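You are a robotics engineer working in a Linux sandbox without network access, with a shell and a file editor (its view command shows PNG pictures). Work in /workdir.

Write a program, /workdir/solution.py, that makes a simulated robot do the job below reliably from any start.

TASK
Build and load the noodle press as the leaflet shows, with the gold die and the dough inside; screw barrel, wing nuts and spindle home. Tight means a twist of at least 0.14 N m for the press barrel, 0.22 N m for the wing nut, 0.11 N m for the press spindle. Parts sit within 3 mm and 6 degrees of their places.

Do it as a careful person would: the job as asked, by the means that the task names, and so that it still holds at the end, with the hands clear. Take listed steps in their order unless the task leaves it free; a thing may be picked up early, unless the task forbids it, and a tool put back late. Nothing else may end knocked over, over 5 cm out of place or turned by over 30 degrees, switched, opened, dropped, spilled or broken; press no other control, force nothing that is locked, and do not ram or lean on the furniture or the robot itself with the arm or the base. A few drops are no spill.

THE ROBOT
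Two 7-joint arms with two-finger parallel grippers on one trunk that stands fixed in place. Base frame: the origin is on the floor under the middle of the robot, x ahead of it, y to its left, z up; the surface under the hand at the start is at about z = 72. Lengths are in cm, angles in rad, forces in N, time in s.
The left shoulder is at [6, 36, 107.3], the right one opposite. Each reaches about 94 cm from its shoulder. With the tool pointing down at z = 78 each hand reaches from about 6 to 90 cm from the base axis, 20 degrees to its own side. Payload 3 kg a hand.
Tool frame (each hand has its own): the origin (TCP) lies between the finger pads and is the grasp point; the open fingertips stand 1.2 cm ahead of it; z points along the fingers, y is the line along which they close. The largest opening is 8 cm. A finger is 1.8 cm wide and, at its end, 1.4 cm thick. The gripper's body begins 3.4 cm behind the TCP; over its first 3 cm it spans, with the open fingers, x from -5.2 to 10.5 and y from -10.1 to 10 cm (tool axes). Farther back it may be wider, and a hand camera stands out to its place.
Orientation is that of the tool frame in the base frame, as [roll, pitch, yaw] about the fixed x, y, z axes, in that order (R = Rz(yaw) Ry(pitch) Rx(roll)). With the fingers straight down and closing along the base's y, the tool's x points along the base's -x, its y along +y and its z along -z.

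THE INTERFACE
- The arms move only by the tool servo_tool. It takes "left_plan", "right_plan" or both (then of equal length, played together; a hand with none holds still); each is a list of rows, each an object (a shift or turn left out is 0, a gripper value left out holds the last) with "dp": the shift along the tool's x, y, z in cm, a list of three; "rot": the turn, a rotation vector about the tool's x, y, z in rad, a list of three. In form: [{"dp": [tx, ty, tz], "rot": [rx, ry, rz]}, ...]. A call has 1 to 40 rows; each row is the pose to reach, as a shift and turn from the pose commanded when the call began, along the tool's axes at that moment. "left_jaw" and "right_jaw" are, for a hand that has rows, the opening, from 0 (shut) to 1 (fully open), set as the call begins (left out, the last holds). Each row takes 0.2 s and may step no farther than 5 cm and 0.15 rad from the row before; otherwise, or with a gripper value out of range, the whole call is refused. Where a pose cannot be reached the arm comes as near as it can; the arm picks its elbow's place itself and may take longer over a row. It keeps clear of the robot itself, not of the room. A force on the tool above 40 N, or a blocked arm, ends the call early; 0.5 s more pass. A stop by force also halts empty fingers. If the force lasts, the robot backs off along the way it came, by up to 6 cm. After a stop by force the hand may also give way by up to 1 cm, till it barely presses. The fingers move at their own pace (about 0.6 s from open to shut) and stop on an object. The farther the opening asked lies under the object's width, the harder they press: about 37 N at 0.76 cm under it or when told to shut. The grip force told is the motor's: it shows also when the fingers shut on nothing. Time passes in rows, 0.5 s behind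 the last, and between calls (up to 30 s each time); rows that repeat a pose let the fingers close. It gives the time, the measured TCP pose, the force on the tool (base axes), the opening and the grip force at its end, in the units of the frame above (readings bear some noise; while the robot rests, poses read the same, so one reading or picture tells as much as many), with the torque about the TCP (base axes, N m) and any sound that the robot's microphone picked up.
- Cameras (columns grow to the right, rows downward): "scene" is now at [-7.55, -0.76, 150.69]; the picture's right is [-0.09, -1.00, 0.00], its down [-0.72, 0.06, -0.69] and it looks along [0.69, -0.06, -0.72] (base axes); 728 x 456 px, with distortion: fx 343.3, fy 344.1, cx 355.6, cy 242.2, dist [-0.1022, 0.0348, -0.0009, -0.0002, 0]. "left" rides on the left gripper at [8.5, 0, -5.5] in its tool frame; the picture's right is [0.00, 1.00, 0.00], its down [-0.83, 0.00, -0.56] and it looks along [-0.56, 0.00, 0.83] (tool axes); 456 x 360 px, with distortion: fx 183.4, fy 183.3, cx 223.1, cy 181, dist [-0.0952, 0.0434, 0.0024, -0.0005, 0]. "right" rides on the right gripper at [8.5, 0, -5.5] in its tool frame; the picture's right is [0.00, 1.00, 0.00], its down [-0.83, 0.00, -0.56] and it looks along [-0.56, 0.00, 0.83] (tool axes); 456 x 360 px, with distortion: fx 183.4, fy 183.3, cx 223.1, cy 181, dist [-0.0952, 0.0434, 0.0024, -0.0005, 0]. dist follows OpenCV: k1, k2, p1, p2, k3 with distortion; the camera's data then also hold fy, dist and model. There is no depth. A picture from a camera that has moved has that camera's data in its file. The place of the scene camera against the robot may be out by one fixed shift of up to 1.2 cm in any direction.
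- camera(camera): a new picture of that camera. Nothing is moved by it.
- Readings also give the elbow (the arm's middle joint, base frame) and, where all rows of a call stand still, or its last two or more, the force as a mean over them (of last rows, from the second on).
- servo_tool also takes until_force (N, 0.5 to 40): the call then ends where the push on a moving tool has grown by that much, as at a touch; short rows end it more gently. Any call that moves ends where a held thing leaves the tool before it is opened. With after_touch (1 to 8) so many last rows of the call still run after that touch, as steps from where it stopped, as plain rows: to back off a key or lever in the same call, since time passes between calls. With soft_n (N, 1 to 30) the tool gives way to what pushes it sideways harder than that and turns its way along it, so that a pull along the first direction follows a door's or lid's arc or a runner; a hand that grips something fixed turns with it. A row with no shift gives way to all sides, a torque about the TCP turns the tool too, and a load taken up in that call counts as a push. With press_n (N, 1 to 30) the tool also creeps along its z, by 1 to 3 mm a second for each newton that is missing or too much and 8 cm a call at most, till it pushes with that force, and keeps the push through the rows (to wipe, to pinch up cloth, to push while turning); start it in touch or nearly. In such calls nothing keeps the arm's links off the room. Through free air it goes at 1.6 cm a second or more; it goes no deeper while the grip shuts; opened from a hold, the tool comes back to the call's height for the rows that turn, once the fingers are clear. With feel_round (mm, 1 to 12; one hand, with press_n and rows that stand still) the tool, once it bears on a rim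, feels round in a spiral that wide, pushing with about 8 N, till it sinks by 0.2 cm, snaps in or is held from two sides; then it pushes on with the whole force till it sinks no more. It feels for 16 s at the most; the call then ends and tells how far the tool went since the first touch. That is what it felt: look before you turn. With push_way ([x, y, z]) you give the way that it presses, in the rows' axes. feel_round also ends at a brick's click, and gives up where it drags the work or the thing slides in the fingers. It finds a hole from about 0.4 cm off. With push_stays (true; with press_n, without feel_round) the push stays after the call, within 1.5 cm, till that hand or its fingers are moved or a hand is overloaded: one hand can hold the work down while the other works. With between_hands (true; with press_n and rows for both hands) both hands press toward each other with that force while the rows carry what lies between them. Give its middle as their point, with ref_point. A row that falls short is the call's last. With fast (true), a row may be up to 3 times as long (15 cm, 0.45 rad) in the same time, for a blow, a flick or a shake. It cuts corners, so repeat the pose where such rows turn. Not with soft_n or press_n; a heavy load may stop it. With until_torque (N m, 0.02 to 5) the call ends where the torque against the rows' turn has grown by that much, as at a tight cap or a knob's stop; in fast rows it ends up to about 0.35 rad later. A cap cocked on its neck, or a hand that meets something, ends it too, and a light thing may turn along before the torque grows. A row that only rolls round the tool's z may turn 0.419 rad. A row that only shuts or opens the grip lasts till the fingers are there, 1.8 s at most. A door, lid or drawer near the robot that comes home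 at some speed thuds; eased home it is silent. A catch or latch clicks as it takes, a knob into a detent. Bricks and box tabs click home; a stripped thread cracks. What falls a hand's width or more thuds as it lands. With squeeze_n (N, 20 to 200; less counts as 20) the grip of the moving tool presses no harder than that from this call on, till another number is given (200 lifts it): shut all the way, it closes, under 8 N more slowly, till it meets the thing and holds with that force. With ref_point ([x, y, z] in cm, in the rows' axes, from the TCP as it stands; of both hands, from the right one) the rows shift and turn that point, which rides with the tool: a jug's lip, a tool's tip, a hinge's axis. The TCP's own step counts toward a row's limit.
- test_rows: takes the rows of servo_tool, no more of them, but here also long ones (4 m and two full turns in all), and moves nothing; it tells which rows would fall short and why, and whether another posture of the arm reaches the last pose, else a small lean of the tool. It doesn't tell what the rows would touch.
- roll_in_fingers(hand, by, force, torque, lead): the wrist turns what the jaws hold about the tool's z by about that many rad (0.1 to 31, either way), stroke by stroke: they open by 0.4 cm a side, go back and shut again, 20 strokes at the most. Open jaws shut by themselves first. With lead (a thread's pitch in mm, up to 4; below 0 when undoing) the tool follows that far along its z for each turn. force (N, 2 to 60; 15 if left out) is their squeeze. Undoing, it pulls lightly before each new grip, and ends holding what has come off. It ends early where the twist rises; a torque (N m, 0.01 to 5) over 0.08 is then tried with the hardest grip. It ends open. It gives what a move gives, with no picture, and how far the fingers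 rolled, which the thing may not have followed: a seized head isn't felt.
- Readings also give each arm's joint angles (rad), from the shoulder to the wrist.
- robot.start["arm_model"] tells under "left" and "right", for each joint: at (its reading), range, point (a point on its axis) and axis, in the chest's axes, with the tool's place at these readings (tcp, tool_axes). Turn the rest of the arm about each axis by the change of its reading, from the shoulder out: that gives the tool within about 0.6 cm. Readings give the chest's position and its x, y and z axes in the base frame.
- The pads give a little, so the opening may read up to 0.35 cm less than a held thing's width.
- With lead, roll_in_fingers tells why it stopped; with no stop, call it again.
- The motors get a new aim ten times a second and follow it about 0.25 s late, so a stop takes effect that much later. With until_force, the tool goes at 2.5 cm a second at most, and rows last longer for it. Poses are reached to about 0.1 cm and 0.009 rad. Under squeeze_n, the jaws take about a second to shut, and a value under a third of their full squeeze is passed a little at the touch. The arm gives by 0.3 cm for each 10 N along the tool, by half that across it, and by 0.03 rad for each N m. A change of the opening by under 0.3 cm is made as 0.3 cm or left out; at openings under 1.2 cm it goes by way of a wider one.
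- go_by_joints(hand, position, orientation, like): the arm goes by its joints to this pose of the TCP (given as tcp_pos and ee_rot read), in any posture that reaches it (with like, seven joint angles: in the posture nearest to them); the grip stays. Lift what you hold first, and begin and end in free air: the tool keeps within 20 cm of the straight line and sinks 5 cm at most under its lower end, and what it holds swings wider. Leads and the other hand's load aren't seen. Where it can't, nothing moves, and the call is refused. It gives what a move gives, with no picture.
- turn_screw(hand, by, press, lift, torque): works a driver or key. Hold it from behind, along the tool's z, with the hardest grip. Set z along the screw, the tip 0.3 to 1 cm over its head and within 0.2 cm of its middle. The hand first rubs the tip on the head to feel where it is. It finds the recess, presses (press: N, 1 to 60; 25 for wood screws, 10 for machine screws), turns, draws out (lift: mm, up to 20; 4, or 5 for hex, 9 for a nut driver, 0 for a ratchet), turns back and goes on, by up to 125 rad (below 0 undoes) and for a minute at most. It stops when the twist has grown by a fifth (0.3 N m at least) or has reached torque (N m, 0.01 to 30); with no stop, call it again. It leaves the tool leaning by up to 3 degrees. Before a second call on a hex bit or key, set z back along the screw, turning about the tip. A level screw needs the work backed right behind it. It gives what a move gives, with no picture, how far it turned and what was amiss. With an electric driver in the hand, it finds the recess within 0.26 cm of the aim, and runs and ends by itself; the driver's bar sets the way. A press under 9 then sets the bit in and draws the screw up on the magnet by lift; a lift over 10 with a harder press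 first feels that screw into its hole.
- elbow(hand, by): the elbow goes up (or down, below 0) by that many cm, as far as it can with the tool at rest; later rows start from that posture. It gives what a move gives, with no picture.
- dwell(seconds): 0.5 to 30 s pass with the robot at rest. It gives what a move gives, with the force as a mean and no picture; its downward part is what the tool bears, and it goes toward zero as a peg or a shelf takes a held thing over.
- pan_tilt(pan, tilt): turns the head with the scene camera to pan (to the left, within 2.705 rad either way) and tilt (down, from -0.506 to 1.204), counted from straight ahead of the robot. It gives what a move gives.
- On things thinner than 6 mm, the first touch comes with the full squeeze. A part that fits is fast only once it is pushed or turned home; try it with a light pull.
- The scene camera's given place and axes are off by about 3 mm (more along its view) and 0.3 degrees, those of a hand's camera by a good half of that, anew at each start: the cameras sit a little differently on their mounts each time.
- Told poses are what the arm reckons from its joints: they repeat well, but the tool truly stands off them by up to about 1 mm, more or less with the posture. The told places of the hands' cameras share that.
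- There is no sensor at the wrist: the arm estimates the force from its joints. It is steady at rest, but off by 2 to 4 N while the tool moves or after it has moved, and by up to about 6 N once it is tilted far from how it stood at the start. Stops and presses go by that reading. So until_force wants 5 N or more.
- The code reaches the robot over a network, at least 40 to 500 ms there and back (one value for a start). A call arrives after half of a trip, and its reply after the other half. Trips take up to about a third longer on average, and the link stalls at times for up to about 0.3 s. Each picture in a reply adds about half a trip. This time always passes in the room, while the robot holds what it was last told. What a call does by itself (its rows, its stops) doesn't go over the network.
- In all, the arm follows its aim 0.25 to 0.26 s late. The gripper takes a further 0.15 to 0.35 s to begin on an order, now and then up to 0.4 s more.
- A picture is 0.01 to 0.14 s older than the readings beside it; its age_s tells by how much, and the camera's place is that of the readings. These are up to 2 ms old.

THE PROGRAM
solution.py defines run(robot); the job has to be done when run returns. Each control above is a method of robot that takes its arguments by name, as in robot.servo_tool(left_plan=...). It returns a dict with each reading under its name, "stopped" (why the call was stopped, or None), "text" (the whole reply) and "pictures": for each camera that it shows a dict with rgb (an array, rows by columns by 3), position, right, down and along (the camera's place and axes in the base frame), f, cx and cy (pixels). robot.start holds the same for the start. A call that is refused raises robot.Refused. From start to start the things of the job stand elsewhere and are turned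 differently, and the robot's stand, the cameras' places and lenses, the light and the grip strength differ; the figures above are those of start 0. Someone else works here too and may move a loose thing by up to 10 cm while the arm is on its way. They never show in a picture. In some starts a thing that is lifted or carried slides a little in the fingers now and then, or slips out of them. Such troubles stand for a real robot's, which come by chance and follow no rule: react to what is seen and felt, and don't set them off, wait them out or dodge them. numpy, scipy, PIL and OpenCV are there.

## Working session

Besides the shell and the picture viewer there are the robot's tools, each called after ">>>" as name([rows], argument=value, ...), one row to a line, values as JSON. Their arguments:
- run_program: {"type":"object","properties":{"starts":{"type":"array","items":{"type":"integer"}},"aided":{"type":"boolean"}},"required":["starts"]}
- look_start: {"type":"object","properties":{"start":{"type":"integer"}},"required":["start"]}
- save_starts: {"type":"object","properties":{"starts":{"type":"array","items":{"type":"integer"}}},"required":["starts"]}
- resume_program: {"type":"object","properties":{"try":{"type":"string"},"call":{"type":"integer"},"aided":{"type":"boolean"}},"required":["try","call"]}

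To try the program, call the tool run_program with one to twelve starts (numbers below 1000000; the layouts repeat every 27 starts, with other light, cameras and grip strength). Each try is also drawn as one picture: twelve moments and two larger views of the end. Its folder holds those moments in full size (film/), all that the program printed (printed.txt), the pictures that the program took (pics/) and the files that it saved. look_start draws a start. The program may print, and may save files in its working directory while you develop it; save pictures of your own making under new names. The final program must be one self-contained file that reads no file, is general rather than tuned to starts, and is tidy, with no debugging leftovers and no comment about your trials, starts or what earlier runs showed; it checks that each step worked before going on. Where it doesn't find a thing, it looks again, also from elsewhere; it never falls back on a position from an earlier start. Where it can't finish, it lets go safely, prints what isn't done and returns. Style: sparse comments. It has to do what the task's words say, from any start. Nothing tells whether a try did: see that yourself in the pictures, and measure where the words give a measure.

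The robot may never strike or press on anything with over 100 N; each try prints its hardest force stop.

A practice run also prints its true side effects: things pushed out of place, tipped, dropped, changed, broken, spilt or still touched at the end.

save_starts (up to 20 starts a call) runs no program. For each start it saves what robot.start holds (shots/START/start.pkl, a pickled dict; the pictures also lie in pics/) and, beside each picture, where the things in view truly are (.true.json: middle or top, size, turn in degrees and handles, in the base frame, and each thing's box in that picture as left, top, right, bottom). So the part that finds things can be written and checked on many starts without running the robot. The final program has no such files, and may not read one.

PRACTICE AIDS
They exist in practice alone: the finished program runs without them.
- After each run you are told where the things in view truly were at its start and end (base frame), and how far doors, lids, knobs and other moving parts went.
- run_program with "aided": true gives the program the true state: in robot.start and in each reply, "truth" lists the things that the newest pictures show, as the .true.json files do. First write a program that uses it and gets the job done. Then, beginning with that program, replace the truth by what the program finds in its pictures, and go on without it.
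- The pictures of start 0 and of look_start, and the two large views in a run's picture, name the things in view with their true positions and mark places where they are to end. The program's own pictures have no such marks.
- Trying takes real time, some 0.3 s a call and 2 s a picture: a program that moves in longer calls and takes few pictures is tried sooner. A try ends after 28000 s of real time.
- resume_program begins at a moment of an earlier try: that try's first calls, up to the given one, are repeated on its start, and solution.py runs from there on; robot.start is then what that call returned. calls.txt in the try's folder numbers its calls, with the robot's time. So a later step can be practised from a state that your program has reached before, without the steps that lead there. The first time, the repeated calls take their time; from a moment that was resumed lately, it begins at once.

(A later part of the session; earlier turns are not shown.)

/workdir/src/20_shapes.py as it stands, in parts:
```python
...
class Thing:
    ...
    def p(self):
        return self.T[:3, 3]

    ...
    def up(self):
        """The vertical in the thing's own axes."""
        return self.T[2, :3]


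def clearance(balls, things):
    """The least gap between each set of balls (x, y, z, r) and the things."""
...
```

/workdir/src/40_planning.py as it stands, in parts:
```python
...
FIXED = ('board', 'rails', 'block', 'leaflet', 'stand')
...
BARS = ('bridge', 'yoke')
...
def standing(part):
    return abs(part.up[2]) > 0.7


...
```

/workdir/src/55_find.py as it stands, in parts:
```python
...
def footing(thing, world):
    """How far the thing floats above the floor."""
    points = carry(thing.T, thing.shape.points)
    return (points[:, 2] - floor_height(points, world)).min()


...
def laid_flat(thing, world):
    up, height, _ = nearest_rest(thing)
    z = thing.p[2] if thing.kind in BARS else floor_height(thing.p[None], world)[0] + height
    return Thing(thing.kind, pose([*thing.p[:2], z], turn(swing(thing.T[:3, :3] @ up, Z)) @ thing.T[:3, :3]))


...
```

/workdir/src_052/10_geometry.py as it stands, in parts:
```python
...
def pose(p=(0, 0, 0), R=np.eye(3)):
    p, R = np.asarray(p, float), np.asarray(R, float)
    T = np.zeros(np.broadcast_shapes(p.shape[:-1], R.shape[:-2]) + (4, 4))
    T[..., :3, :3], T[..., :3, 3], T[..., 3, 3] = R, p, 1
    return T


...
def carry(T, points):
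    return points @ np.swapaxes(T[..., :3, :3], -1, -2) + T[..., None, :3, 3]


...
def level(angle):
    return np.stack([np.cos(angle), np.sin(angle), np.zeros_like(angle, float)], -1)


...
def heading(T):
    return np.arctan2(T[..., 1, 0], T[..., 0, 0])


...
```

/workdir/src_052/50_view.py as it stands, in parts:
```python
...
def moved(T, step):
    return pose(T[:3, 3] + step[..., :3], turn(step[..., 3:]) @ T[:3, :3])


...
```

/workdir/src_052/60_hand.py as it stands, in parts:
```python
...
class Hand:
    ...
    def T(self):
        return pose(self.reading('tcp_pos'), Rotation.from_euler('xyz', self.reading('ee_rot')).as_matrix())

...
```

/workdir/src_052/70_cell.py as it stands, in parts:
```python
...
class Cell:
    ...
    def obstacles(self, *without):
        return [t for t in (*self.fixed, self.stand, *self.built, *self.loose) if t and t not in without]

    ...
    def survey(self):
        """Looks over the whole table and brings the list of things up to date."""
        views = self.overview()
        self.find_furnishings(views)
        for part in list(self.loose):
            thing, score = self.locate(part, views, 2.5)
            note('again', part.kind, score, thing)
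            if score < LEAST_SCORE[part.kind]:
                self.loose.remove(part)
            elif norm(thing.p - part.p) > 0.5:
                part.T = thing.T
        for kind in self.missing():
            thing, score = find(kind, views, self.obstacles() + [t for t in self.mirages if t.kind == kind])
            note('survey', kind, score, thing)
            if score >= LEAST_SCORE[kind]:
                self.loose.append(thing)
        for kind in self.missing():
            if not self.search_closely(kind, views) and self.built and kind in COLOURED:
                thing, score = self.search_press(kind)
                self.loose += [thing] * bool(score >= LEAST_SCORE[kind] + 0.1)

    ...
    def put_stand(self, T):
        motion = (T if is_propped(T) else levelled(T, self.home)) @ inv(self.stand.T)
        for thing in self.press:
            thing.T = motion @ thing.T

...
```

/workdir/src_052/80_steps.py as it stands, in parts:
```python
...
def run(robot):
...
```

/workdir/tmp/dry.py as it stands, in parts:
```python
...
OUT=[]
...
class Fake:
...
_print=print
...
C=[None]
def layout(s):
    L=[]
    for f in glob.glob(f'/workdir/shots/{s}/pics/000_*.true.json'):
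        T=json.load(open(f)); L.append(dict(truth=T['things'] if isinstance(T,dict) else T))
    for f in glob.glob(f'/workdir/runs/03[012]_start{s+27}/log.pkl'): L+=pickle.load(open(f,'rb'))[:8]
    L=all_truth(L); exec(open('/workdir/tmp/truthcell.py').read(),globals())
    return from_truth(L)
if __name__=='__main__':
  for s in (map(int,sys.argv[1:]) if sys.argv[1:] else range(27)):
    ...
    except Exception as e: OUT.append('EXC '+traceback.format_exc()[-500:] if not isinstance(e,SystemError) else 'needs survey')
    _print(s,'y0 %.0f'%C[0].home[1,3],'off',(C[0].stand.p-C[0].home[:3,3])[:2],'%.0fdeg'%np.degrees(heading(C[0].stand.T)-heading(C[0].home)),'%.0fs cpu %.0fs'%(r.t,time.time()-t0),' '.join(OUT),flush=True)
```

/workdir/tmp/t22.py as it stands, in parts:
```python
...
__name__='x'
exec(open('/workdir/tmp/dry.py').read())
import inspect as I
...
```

```bash
cd /workdir && cat > tmp/dryr.py <<'EOF'
# randomised dry run: python3 tmp/dryr.py seed0 seed1 [layouts]
import sys
_argv=sys.argv[:]
exec(open('/workdir/tmp/dry.py').read().split("if __name__=='__main__':")[0])
rng=[None]
def free(t,world):
    h=carry(t.T,t.shape.hull); return clearance(np.c_[h,np.full(len(h),0.05)][None],[w for w in world if w.kind!='board' and w is not t])[0]>0
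def toss(t,world,far,turning):
    for _ in range(30):
        d=level(rng[0].uniform(0,7))*far*rng[0].uniform(0.3,1)
        n=laid_flat(Thing(t.kind,moved(t.T,np.r_[d,0,0,rng[0].normal()*turning])),world)
        if t.kind in BARS: n.T[2,3]-=footing(n,world)
        if free(n,[w for w in world if w is not t]) and 57<n.p[0]<max(86,t.p[0]): t.T=n.T; return
_put=put_down
def put_down(cell,hand,place):
    t=_put(cell,hand,place)
    if not(t.kind=='spindle' and t.up[2]>0.9): toss(t,cell.obstacles(),0.4 if standing(t) and t.kind not in BARS else 1.2,0.1)
    return t
_shift=shift_stand
def shift_stand(cell,move):
    _shift(cell,move); cell.put_stand(moved(cell.stand.T,rng[0].normal(size=6)*[0.3,0.3,0,0,0,0.04]))
_survey=Cell.survey
Cell.survey=lambda s: None if s.stand else _survey(s)
_take=take
def take(cell,part,plan,depth=0):
    if DIST[0] and rng[0].random()<0.12 and not(part.kind=='spindle' and part.up[2]>0.9): DIST[0]-=1; toss(part,cell.obstacles(),10,1); OUT.append('MOVED')
    return _take(cell,part,plan,depth)
DIST=[0]
for seed in range(int(_argv[1]),int(_argv[2])):
  for s in (map(int,_argv[3:]) if _argv[3:] else range(27)):
    rng[0]=np.random.default_rng([seed,s]); W=layout(s); OUT.clear(); t0=time.time(); r=Fake(); DIST[0]=2
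    if not any(t.kind=='die' for t in W): W.append(Thing('die',pose([64,W[0].p[1]+17,73.1])))
    for t in W:
        if t.kind not in FIXED: t.T[:2,3]+=rng[0].normal(size=2)*0.12
    try: run(r)
    except Exception as e: OUT.append('EXC '+traceback.format_exc()[-500:])
    bad=[o for o in OUT if o.startswith(('!!','EXC','REF')) and 'built and' not in o]
    costs=[float(__import__('re').search(r':[lr](\d+)',o)[1]) for o in OUT if '):' in o[:20]]
    _print('BAD' if bad else 'ok',seed,s,'moves',len(costs),'max',max(costs,default=0),'shifts',sum(o.startswith('SHIFT') for o in OUT),'off',(C[0].stand.p-C[0].home[:3,3])[:2],'%.0fdeg'%np.degrees(heading(C[0].stand.T)-heading(C[0].home)),'cpu %.0fs'%(time.time()-t0),'|',' '.join(o for o in OUT if o[0]!='[')[:1500],flush=True)
EOF
export OMP_NUM_THREADS=1 OPENBLAS_NUM_THREADS=1
(python3 tmp/dryr.py 0 3 4 7 21 > tmp/q1.txt 2>&1 &); python3 tmp/dryr.py 0 2 5 11 24 8 0 2 > tmp/q2.txt 2>&1; sleep 45; cut -d'|' -f1 tmp/q1.txt tmp/q2.txt; grep BAD tmp/q1.txt tmp/q2.txt | cut -c1-900; grep '^ok 0 [47] ' tmp/q1.txt | cut -c1-700
```

```text
ok 0 4 moves 23 max 17.0 shifts 4 off [-0.5  0.2] 1deg cpu 37s 
ok 0 7 moves 21 max 27.0 shifts 2 off [-3.7 -0.2] -14deg cpu 25s 
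ok 0 21 moves 21 max 17.0 shifts 2 off [-2.1 -1.8] -13deg cpu 30s 
ok 1 4 moves 23 max 30.0 shifts 4 off [-3.2 -1.6] -4deg cpu 35s 
ok 1 7 moves 21 max 26.0 shifts 2 off [-4.3 -0.6] -15deg cpu 21s 
ok 1 21 moves 20 max 16.0 shifts 2 off [-2.6 -0.9] -8deg cpu 29s 
ok 2 4 moves 22 max 27.0 shifts 3 off [-2.3 -0.6] -14deg cpu 27s 
ok 2 7 moves 19 max 28.0 shifts 2 off [-4.5 -0.5] -14deg cpu 16s 
ok 2 21 moves 20 max 16.0 shifts 2 off [-3.5  0. ] -8deg cpu 29s 
ok 0 5 moves 19 max 20.0 shifts 2 off [-1.  -3.1] -8deg cpu 16s 
ok 0 11 moves 18 max 25.0 shifts 3 off [-2.4 -3.5] 1deg cpu 19s 
ok 0 24 moves 19 max 28.0 shifts 3 off [-4.3 -1.1] -12deg cpu 24s 
ok 0 8 moves 16 max 24.0 shifts 1 off [-1.2 -1.9] -5deg cpu 14s 
ok 0 0 moves 19 max 16.0 shifts 1 off [-2.6 -1.1] 13deg cpu 11s 
ok 0 2 moves 16 max 21.0 shifts 2 off [-0.4 -1.6] 1deg cpu 15s 
ok 1 5 moves 19 max 17.0 shifts 3 off [ 1.1 -2.3] 6deg cpu 17s 
ok 1 11 moves 19 max 24.0 shifts 3 off [-3.2 -2.4] -1deg cpu 17s 
ok 1 24 moves 17 max 25.0 shifts 3 off [-0.3 -3.8] 3deg cpu 26s 
ok 1 8 moves 17 max 19.0 shifts 1 off [-0.9 -2.6] -10deg cpu 18s 
ok 1 0 moves 18 max 16.0 shifts 1 off [-2.4 -0.9] 11deg cpu 12s 
ok 1 2 moves 19 max 18.0 shifts 2 off [-0.6 -1.3] 11deg cpu 19s 
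ok 0 4 moves 23 max 17.0 shifts 4 off [-0.5  0.2] 1deg cpu 37s | SHIFT[ 2. -4.] barrel(89,-12):r14>(67,-24) SHIFT[-2.  4.] MOVED SHIFT[-0. -9.] MOVED nut(78,3):r11>(76,2) nut(76,3):l8>(61,6) SHIFT[0. 9.] cup(71,-41):r2>(64,-34) cup(65,-34):r1 barrel(67,-24):r3>(64,-36) bridge(82,13):l17>(66,-20) bridge(66,-19):r0 die(62,0):r3 barrel(65,-35):r2 dough(73,-31):r0 piston(57,-26):r1>(63,-27) piston(63,-27):r2 nut(61,6):r9>(64,-27) yoke(66,5):r0 nut(60,-16):l7>(63,1) nut(63,2):r15>(63,2) nut(63,2):r0 nut(64,-28):r16>(63,-29) nut(63,-28):r0 spindle(62,-9):r2>(64,-9) spindle(65,-9):r4>(82,-34) spindle(82,-34):r0 !!The press is built and loaded.
ok 0 7 moves 21 max 27.0 shifts 2 off [-3.7 -0.2] -14deg cpu 25s | cup(64,-41):r5>(64,-52) spindle(76,-37):r5>(62,-16) SHIFT[-12. -24.] nut(90,-9):r27>(61,0) yoke(65,4):r8>(66,8) SHIFT[ 6. 24.] cup(64,-52):r1 MOVED bridge(82,14):l0 MOVED die(62,-11):r16>(67,-29) die(67,-30):r1 barrel(85,-24):r6 dough(59,-31):r0 piston(57,-20):r2>(63,-27) piston(63,-27):r2 yoke(66,7):r0 nut(60,1):r15>(60,-1) nut(60,-1):r0 nut(56,8):r3>(63,8) nut(62,8):r12>(63,7) nut(63,8):r0 spindle(62,-16):r10>(64,-29) spindle(64,-31):r4>(82,-34) spindle(82,-34):r0 !!The press is built and loaded.
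```

```bash
cd /workdir && grep -v 'stroke\|more screw\|again\|out of reach\|elbow\|held \|sweep\|survey' runs/052_start86/log.txt | cut -c1-200 | grep -B6 -A4 '> stop' | head -40; echo; grep -v 'again\|out of reach\|elbow\|held \|sweep\|survey' runs/052_start96/log.txt | cut -c1-200 | awk '/== barrel/{p=1} /== dough/{p=0} p' | head -70
```

```text
 369 #153 v35 look barrel 0.91 [59.77 -1.46 75.5 ] t0 ERR [ 0.07 -0.06  0.  ] t0
 372 #155 v36 both barrel 0.88 [59.77 -1.45 75.5 ] t0 ERR [ 0.07 -0.05  0.  ] t0 0.91 0.85
 372 #155 v36 move barrel 2.25 [59.77 -1.45 75.5 ] t0 right hold((0, 0, 0), 4.0, 'seat') False
 381 #158 v36 grip barrel 4.06 36.00 [0.01 0.01 0.01]
 386 #161 v37 stand stand 0.65 [76.21 -9.8  72.61] t0 y-93.2 ERR [ 0.01 -0.1 ] t0 y-93 189.28
 393 #165 v37 lower barrel 0.51 [76.22 -9.86 83.61] t0 [-2.3, -1.5, 4.0]
   > stop: stopped in row 6 (right hand): the force on the tool passed its limit at 40 N (the readings are from after the stop); the commanded pose is now the measured one
 487 #208 v38 stand stand 0.66 [76.21 -9.92 72.62] t0 y-98.9 ERR [ 0.11 -0.22] t0 y81 203.15
 487 #208 v38 seated barrel 0.62 [76.18 -9.94 83.17] t0 ERR [ 0.08 -0.24  0.07] t0 [-0.02 -0.01  0.07]
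== dough at call 208
 492 #211 v39 look dough 0.95 [ 60.74 -10.94  74.2 ] t0 ERR [ 0.04 -0.04  0.  ] t0
--
 689 #312 v59 look nut 0.65 [65.33  0.26 73.65] t0 ERR [ 0.03 -0.14  0.05] t0 y92
 691 #314 v60 both nut 0.66 [65.34  0.29 73.65] t0 ERR [ 0.04 -0.11  0.05] t0 y92 0.68 0.71
 691 #314 v60 move nut 0.00 [65.34  0.29 73.65] t0 right hold((0, 0, 0), 3.8, 'seat') False
 699 #317 v60 grip nut 3.73 35.80 [-0.03 -0.05 -0.04]
 709 #322 v61 stand stand 0.79 [76.2  -9.87 72.61] t0 y-99.1 ERR [ 0.1  -0.17] t0 y81 154.43
 714 #325 v61 lower nut 0.84 [77.29 -2.89 91.29] t0 [-0.6, 1.6, 1.1]
   > stop: stopped in row 10 (right hand): the torque grew by the amount asked; the commanded pose is now the measured one
 817 #361 v62 stand stand 0.78 [76.11 -9.86 72.63] t0 y-99.0 ERR [-0.09 -0.16] t0 y81 148.68
 817 #361 v62 seated nut 0.60 [77.19 -2.89 90.52] t0 ERR [-0.01 -0.09  0.12] t0 y-172 [-0.01  0.05  0.07]
== nut at call 361
 826 #365 v63 look nut 0.85 [76.11 14.99 73.42] t90 ERR [ 0.01 -0.01  0.02] t90 y86
--
 884 #391 v67 look nut 0.66 [62.77  7.75 73.65] t0 ERR [ 0.07 -0.05  0.05] t0 y78
 887 #393 v68 both nut 0.66 [62.79  7.76 73.65] t0 ERR [ 0.09 -0.04  0.05] t0 y78 0.70 0.68
 887 #393 v68 move nut 0.00 [62.79  7.76 73.65] t0 right hold((0, 0, 0), 3.8, 'seat') False
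 894 #396 v68 grip nut 3.73 36.40 [-0.01 -0.02  0.06]
 904 #401 v69 stand stand 0.70 [76.28 -9.9  72.61] t0 y-99.0 ERR [ 0.08 -0.2 ] t0 y81 153.96
 908 #403 v69 lower nut 0.82 [ 75.18 -16.84  91.27] t0 [1.9, 0.6, 1.0]
   > stop: stopped in row 10 (right hand): the torque grew by the amount asked; the commanded pose is now the measured one
1011 #441 v70 stand stand 0.73 [76.15 -9.92 72.68] t0 y-99.3 ERR [-0.05 -0.12] t0 y81 135.21
1011 #441 v70 seated nut 0.63 [ 75.04 -16.72  90.51] t0 ERR [-0.06 -0.02  0.11] t0 y-176 [0.02 0.11 0.06]
== spindle at call 441
1015 #443 v71 look spindle 0.61 [ 84.85 -45.18  73.93] t90 ERR [ 0.05 -0.08  0.03] t90 y-65
--
1051 #460 v75 both spindle 0.49 [ 82.62 -34.14  75.84] t2 ERR [ 0.12 -0.14 -0.06] t0 y52 0.08 0.33
1051 #460 v75 move spindle 0.00 [ 82.62 -34.14  75.84] t2 right hold((0, 0, 2.35), 4.2, 'seat') False
1059 #463 v75 grip spindle 4.37 35.50 [-0.    0.05  0.01]
1072 #468 v76 stand stand 0.75 [76.24 -9.91 72.63] t0 y-99.2 ERR [ 0.04 -0.11] t0 y81 116.85

== barrel at call 125
 307 #128 v30 look barrel 0.90 [ 84.01 -22.43  75.5 ] t0 ERR [-0.09 -0.03  0.  ] t0
 310 #130 v31 both barrel 0.85 [ 84.03 -22.44  75.5 ] t0 ERR [-0.07 -0.04  0.  ] t0 0.90 0.80
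 310 #130 v31 move barrel 4.41 [ 84.03 -22.44  75.5 ] t0 right hold((0, 0, 0), 4.0, 'seat') False
 318 #133 v31 grip barrel 4.03 35.10 [-0.02 -0.03  0.09]
!! barrel: the barrel slipped in the fingers
 324 #138 v32 lost barrel 0.87 [ 84.13 -22.56  75.5 ] t0 ERR [-0.17 -0.06  0.  ] t0 [np.float64(0.8693778620009878)]
== barrel at call 138
 328 #140 v33 look barrel 0.89 [ 84.21 -22.5   75.5 ] t0 ERR [-0.09 -0.    0.  ] t0
 331 #142 v34 both barrel 0.86 [ 84.23 -22.49  75.5 ] t0 ERR [-0.07  0.01  0.  ] t0 0.88 0.85
 331 #142 v34 move barrel 4.72 [ 84.23 -22.49  75.5 ] t0 right hold((0, 0, 0), 4.0, 'seat') False
 339 #145 v34 grip barrel 4.09 35.80 [0.03 0.1  0.03]
 345 #148 v35 stand stand 0.62 [74.96 -2.56 72.73] t0 y-102.8 ERR [-0.14  0.04] t0 y-103 216.05
 350 #150 v35 lower barrel 0.57 [74.93 -2.55 83.67] t1 [0.9, -1.8, 0.6]
 355 #152 v35 stroke barrel 0.00 0.07 4.06 28.10  [ 0.03 -0.04  2.93] [0.0, -2.1, 1.8]
 361 #154 v35 stroke barrel 2.09 0.15 4.06 27.80  [ 0.04 -0.01  2.88] [2.7, 1.3, 2.3]
 367 #156 v35 stroke barrel 4.18 0.07 4.06 27.50  [0.04 0.01 2.93] [1.6, 2.6, 1.1]
 374 #159 v35 stroke barrel 6.27 0.07 4.06 27.60  [ 0.01 -0.02  2.9 ] [-1.3, 0.7, 1.9]
 381 #161 v35 stroke barrel 8.35 -0.05 4.06 27.40  [0.04 0.02 2.82] [0.2, -0.3, -1.4]
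 387 #163 v35 stroke barrel 10.43 0.01 4.03 27.80  [ 0.02 -0.01  2.95] [1.0, 1.4, 2.7]
 392 #165 v35 stroke barrel 12.52 -0.06 4.03 27.50  [ 0.02 -0.01  2.82] [0.7, 0.6, -0.1]
 398 #167 v35 stroke barrel 14.60 -0.03 4.03 28.60  [0.02 0.01 2.77] [4.0, 1.4, 0.5]
 405 #169 v35 stroke barrel 16.68 -0.02 3.95 25.00  [-0.06 -0.05  2.67] [0.4, -3.3, 1.6]
 411 #173 v35 more screw 0.16 3.95 28.00 0.40
 412 #174 v35 more screw 0.12 3.95 28.10 0.40
 413 #175 v35 more screw 0.11 3.95 27.40 0.40
 414 #176 v35 more screw 0.10 3.95 27.90 0.40
 415 #177 v35 more screw 0.20 3.95 27.80 0.40
 416 #178 v35 more screw 0.17 3.95 27.80 0.40
 417 #179 v35 more screw 0.26 3.95 27.50 0.40
 420 #180 v35 stroke barrel 18.76 0.37 4.06 31.80  [ 0.04 -0.05  2.76] [1.5, -1.1, 0.3]
 426 #183 v35 more screw 0.35 4.06 27.50 0.40
 427 #184 v35 more screw 0.23 4.06 27.40 0.40
 428 #185 v35 more screw 0.16 4.03 26.40 0.40
 428 #186 v35 more screw 0.05 4.00 25.50 0.40
 429 #187 v35 more screw 0.16 3.98 24.80 0.40
 430 #188 v35 more screw 0.09 3.95 24.30 0.40
 431 #189 v35 more screw 0.11 3.95 23.90 0.40
 435 #190 v35 stroke barrel 20.84 0.13 4.06 27.90  [-0.01 -0.07  2.75] [-1.1, -2.0, 2.9]
 441 #194 v35 more screw 0.13 4.06 27.50 0.43
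 442 #195 v35 more screw 0.18 4.06 26.90 0.43
 443 #196 v35 more screw 0.08 4.03 26.90 0.43
 444 #197 v35 more screw 0.13 4.00 25.90 0.43
 445 #198 v35 more screw 0.11 3.98 25.40 0.43
 446 #199 v35 more screw 0.16 3.98 24.40 0.43
 447 #200 v35 more screw 0.24 3.95 24.10 0.43
 450 #201 v35 stroke barrel 22.93 0.16 4.06 27.80  [ 0.03 -0.05  2.79] [2.0, -0.4, 0.6]
 456 #204 v35 more screw 0.22 4.06 27.80 0.46
 457 #205 v35 more screw 0.03 4.06 26.70 0.46
 458 #206 v35 more screw 0.16 4.03 26.80 0.46
 459 #207 v35 more screw 0.06 4.03 26.00 0.46
 460 #208 v35 more screw 0.11 3.98 25.00 0.46
 461 #209 v35 more screw 0.03 3.95 24.20 0.46
 462 #210 v35 more screw 0.23 3.95 23.90 0.46
 465 #211 v35 stroke barrel 25.02 0.24 4.06 30.40  [-0.03 -0.07  2.76] [-1.6, -0.6, 4.9]
 471 #214 v35 more screw 0.24 4.06 27.60 0.46
 472 #215 v35 more screw 0.27 4.06 27.30 0.46
 473 #216 v35 more screw 0.23 4.03 26.90 0.46
 474 #217 v35 more screw 0.03 4.03 25.80 0.46
 475 #218 v35 more screw 0.12 3.98 25.60 0.46
 476 #219 v35 more screw 0.16 3.98 24.90 0.46
 477 #220 v35 more screw 0.24 3.95 23.80 0.46
 481 #221 v35 stroke barrel 27.10 0.26 4.06 28.80  [0.05 0.01 2.74] [2.6, -0.5, 4.5]
 486 #224 v35 more screw 0.18 4.06 28.20 0.46
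 487 #225 v35 more screw 0.09 4.06 27.40 0.46
 488 #226 v35 more screw 0.16 4.03 27.00 0.46
 489 #227 v35 more screw 0.07 4.03 26.30 0.46
 490 #228 v35 more screw -0.02 3.98 25.20 0.46
 491 #229 v35 more screw 0.08 3.95 24.40 0.46
 492 #230 v35 more screw 0.29 3.95 23.30 0.46
```

```bash
cd /workdir; ls; wc -l src/*.py; cat tmp/mkdev.sh; cat src/80_steps.py
```

```text
pics
runs
shots
solution.py
src
src_036
src_039
src_040
src_051
src_052
start0
tmp
    95 src/10_geometry.py
   147 src/20_shapes.py
    54 src/30_body.py
   444 src/40_planning.py
   192 src/50_view.py
   235 src/55_find.py
   242 src/60_hand.py
   269 src/70_cell.py
   355 src/75_handling.py
   245 src/80_steps.py
  2278 total
cd /workdir; cat src/[0-8]*.py tmp/dev.py $1 > solution.py; python3 -m pyflakes solution.py 2>/dev/null; python3 -c "import ast;ast.parse(open('solution.py').read())"
# ---------------------------------------------------------------- the steps of the leaflet

DESCENTS = {
    'cup': Descent(0.4, 0.6, -0.3, 0), 'bridge': Descent(11.7, 0.6, -0.3, 3), 'die': Descent(0.6, 0.35, 0.1, 3),
    'barrel': Descent(1.1, 0.9, 0.2, 0), 'dough': Descent(4.8, 4.2, 3.8, 0), 'piston': Descent(1.6, 0.9, 0.25, 0),
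    'yoke': Descent(2.7, 0.5, -0.3, 3), 'nut': Descent(1.5, 1.1, 0.4, 5), 'spindle': Descent(2.0, 1.4, 0.45, 4)}
# turn, travel: how far the part turns and sinks at the least; rise: the TCP above it; opening, jaw: to wind back and to drive it
Thread = namedtuple('Thread', 'tight turn travel rise opening jaw pace options')
THREADS = {
    'barrel': Thread(0.14, 18, 0.2, 2.75, 5.0, 0, 0.3, dict(squeeze_n=FIRM_GRIP, until_torque=0.55)),
    'nut': Thread(0.22, 44, 0.7, 0.42, 4.7, 1.9, 0.4, dict(squeeze_n=FIRM_GRIP, until_torque=0.8)),
    'spindle': Thread(0.11, 28, 0.6, 2.7, 5.2, 0, 0.25, dict(squeeze_n=LIGHT_GRIP, until_torque=0.5, press_n=3))}
TWIST_MARGIN = 0.25
# the half-open fingers drive a nut's wings like a fork: the wings' lag behind them as a stroke begins and ends
FORK_LAG = (0.25, 0.66)


def sweep(hand, p, opening, world):
    """The widest range of yaws in which the hand can turn about the vertical through p, from its anticlockwise end."""
    side = SIDES[hand.name]
    yaws = np.sort(np.arctan2(p[1] + 36 * side, p[0] - 6) - side * np.linspace(*ROLL_RANGE, 108))[::-1]
    cost = strain(hand.name, tool(p, yaws), opening, world)
    runs = [list(run) for free, run in itertools.groupby(range(len(yaws)), lambda i: cost[i] < cost.min() + 14) if free]
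    if not runs:
        raise Trouble('the hand cannot turn over the press')
    longest = max(runs, key=len)
    return yaws[longest[0]], yaws[longest[-1]]


def choose_seat(cell, hand, stud):
    kind = hand.load.kind
    targets = seats(kind, cell.stand, stud)
    T = targets @ inv(hand.load.T)
    cost = seat_strain(hand.name, hand.load.T, hand.grasp.hold.width, targets, cell.obstacles())
    roll = posture(hand.name, T)[1]
    if kind in ('nut', 'spindle'):
        cost += 3 * SIDES[hand.name] * roll
    else:
        cost += 0.5 * np.abs(roll - hand.roll)
    if not np.isfinite(cost.min()):
        raise Trouble(f'the {kind} cannot be brought to its place')
    return cost.argmin()


def seat(cell, hand, stud):
    """Carries the held part over its place, measures both there and lowers it. Returns the pose of the seat."""
    kind, choice = hand.load.kind, choose_seat(cell, hand, stud)
    descent = DESCENTS[kind]

    def goal():
        return seats(kind, cell.stand, stud)[choice] @ inv(hand.load.T)

    if kind == 'yoke':  # once over the stand, it hides it
        hand.go(shifted(goal(), (descent.rim + 2) * Z - 11 * X))
        if not cell.follow_stand([hand.look()], [hand.held], 0.5, 0.25):
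            raise Lost('the stand is not where it was')
    for attempt in range(4):
        expected = goal()
        hand.go(shifted(expected, (descent.rim + 2) * Z))
        view = hand.look()
        if not cell.follow_load(hand, view):
            raise Trouble(f'the {kind} is not in the fingers as it was taken')
        if not cell.follow_stand([view], [hand.held]):
            raise Lost('the stand is not where it was')
        if (attempt or norm((goal() - expected)[:3, 3]) < 0.35) and lower(hand, goal() @ hand.load.T, descent):
            return goal() @ hand.load.T
    raise Lost(f'the {kind} did not go into its place')


def twirl(hand, angle, pace, jaw=None, at=None, **options):
    """Turns the hand clockwise about its own axis, once the fingers have moved and it stands at the point."""
    waits = 2 * (jaw is not None or at is not None)
    angles = np.r_[np.zeros(waits), np.linspace(0, angle, int(np.ceil(abs(angle) / pace)) + 1)[1:]]
    shift = np.zeros(3) if at is None else carry(inv(hand.T), at[None])[0]
    return hand.send([shift] * len(angles), np.outer(angles, Z), jaw, **options) if len(angles) else None


def wind_back(hand, point, yaw, opening):
    twirl(hand, hand.yaw - yaw, 0.4, opening, point)
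    hand.settle(tool(point, yaw), 0.13)


def resists(hand, twist):
    """Grips and turns on in small steps; true once the part stands against this twist."""
    hand.set_jaw(0)
    before = -np.inf
    for _ in range(7):
        twirl(hand, 0.03, 0.1)
        note('more', 'screw', hand.twist, None, hand.opening, hand.reading('grasp_force'), twist)
        if hand.twist > twist or min(hand.twist, before) > twist - 0.09:
            return True
        before = hand.twist
    return False


def start_thread(cell, hand, nut):
    """Turns the nut by the tips of its wings with a light push, so that the thread takes."""
    last = sweep(hand, nut.p + 0.3 * Z, THREADS['nut'].opening, cell.obstacles(nut))[1]
    twirl(hand, max(hand.yaw - last - 0.3, 0), 0.4, press_n=4, squeeze_n=LIGHT_GRIP)
    nut.T = pose(nut.p) @ spin(hand.yaw + np.pi / 2)


def screw(cell, hand, part):
    """Turns the part stroke by stroke; true once it is tight."""
    thread, forked = THREADS[part.kind], part.kind == 'nut'
    first, last = sweep(hand, part.p + thread.rise * Z, thread.opening, cell.obstacles(part))
    note('sweep', part.kind, first, None, last)
    turned, idle = 0.0, [0.0]
    while turned < 1.7 * thread.turn:
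        centre = part.p + (thread.rise + thread.travel * max(0, 1 - turned / thread.turn)) * Z
        start = first - (first - heading(part.T) + FORK_LAG[0]) % np.pi * forked
        wind_back(hand, centre, start, thread.opening)
        tight = thread.tight + TWIST_MARGIN + np.median(idle)
        if turned > thread.turn and resists(hand, tight):
            return True
        stopped = twirl(hand, hand.yaw - last - 0.22, thread.pace, thread.jaw, **thread.options)
        note('stroke', part.kind, turned, None, hand.twist, hand.opening, hand.reading('grasp_force'), (stopped or '')[15:60], hand.p - part.p, hand.reading('contact_force'))
        turned += max(start - hand.yaw - np.ptp(FORK_LAG) * forked, 1)
        part.T = pose(part.p) @ spin(hand.yaw + FORK_LAG[1])
        if not stopped:
            idle.append(hand.twist)
        elif 'torque' in stopped and resists(hand, tight):
            return True
    return False


STEPS = [('cup', 0), ('bridge', 0), ('die', 0), ('barrel', 0), ('dough', 0), ('piston', 0), ('yoke', 0),
         ('nut', -POST), ('nut', POST), ('spindle', 0)]


def is_near(part, place, height):
    off = part.p - place
    return norm(off[:2]) < (0.2 if part.kind == 'cup' else 0.35) and abs(off[2]) < height and part.up[2] > 0.99


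def sits_right(cell, part, views):
    cell.follow_stand(views)
    if part.kind == 'dough':
        return cell.dough_is_in(views)
    turns = np.outer([-0.35, 0.35], np.eye(6)[5]) * (part.kind in THREADS)
    thing = best_fit(part, turns, views, cell.obstacles(part), [0.3, 0.3, 0.2, 0.03, 0.03, 0.2]).thing
    note('seated', part.kind, rating(thing, views, []), thing, thing.p - part.p)
    return rating(thing, views, []) > (0.68 if part.kind == 'die' else 0.35) and is_near(thing, part.p, 0.3)


def reach_for(cell, part, stud):
    """Brings a hand down around a part that is on its thread."""
    world, thread = cell.obstacles(part), THREADS[part.kind]
    hand = cell.hands[seating_hands(part.kind, seats(part.kind, cell.stand, stud), world)[0]]
    centre = part.p + (thread.rise + thread.travel) * Z
    goal = tool(centre, np.mean(sweep(hand, centre, thread.opening, world)))
    hand.go(shifted(goal, 5 * Z), thread.opening + 0.6)
    if hand.touch_down(goal, 9, 0.4):
        raise Trouble(f'the fingers did not get down beside the {part.kind}')
    return hand


def install(cell, kind, stud):
    place = seats(kind, cell.stand, stud)[0]
    part = next((t for t in cell.built + cell.loose if t.kind == kind and is_near(t, place[:3, 3], 0.55)), None)
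    if part is None:
        hand = bring(cell, kind, stud)
        part, hand.load = Thing(kind, seat(cell, hand, stud)), None
        cell.built.append(part)
        if kind == 'nut':
            start_thread(cell, hand, part)
    else:
        if part in cell.loose:
            cell.loose.remove(part)
            cell.built.append(part)
        part.T = place @ spin((heading(part.T) - heading(place)) * (kind == 'nut'))
        if kind not in THREADS:
            return
        hand = reach_for(cell, part, stud)
    tight = kind not in THREADS or screw(cell, hand, part)
    hand.set_jaw(THREADS[kind].opening if kind in THREADS else min(hand.grasp.hold.width + 1.0, hand.grasp.hold.opening))
    hand.rise(6)
    if not (sits_right(cell, part, [hand.look()]) or sits_right(cell, part, cell.look_at(part.p + Z, 2, [hand.name]))):
        cell.built.remove(part)
        cell.look_for(hand, Thing(kind, shifted(part.T, (5 if kind == 'dough' else 1.5) * Z)))
        raise Trouble(f'the {kind} is not in its place')
    if not tight:
        raise Trouble(f'the {kind} is not tight')


def set_aside(cell, hand):
    grasp = hand.grasp
    taken = Thing(hand.load.kind, grasp.T @ grasp.in_hand)
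    move = plan_move(taken, cell.obstacles(), [grasp], Z if taken.up[2] > 0.7 else taken.up)
    put_down(cell, hand, move.place if move else grasp.T)


def recover(cell, thoroughly):
    """Leaves the hands empty and in free air, and finds out where things are now."""
    for hand in cell.hands.values():
        if hand.load and still_holds(cell, hand):
            set_aside(cell, hand)
        elif hand.load:
            part, hand.load = hand.held, None
            hand.set_jaw(hand.grasp.opening)
            hand.rise(np.clip(part.p[2] + 9 - hand.p[2], 3, 9) if part.p[2] < 85 else 2)
            cell.look_for(hand, part)
        elif not hand.parked:
            if hand.reading('grasp_force') > 1:
                hand.set_jaw(hand.opening + 1)
            hand.rise(np.clip(98 - hand.p[2], 0, 5))
    if thoroughly:
        cell.survey()


def persist(cell, name, action, attempts):
    """Tries a step until it works; false if it will not."""
    lost = False
    for attempt in range(attempts):
        try:
            if attempt:
                recover(cell, lost or attempt % 4 == 3)
            action()
            return True
        except (Trouble, cell.robot.Refused) as trouble:
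            print(f'{name}: {trouble}')
            lost = isinstance(trouble, Lost)
    return False


def withdraw(cell):
    for hand in cell.hands.values():
        try:
            if hand.load:
                hand.touch_down(shifted(hand.T, (TABLE + 1.5 - hand.p[2]) * Z), 8, 0.5)
                release(hand, hand.grasp.opening)
            if not hand.parked:
                hand.park()
        except (Trouble, cell.robot.Refused) as trouble:
            print(f'the {hand.name} hand could not withdraw: {trouble}')


def run(robot):
    cell = Cell(robot)
    to_do = list(STEPS)
    if any(persist(cell, 'preparation', lambda: prepare(cell, fetching), 8) for fetching in (True, False)):
        while to_do and persist(cell, to_do[0][0], lambda: install(cell, *to_do[0]), 13):
            to_do.pop(0)
    withdraw(cell)
    print('Not done: ' + ', '.join(kind for kind, _ in to_do) if to_do else 'The press is built and loaded.')
```

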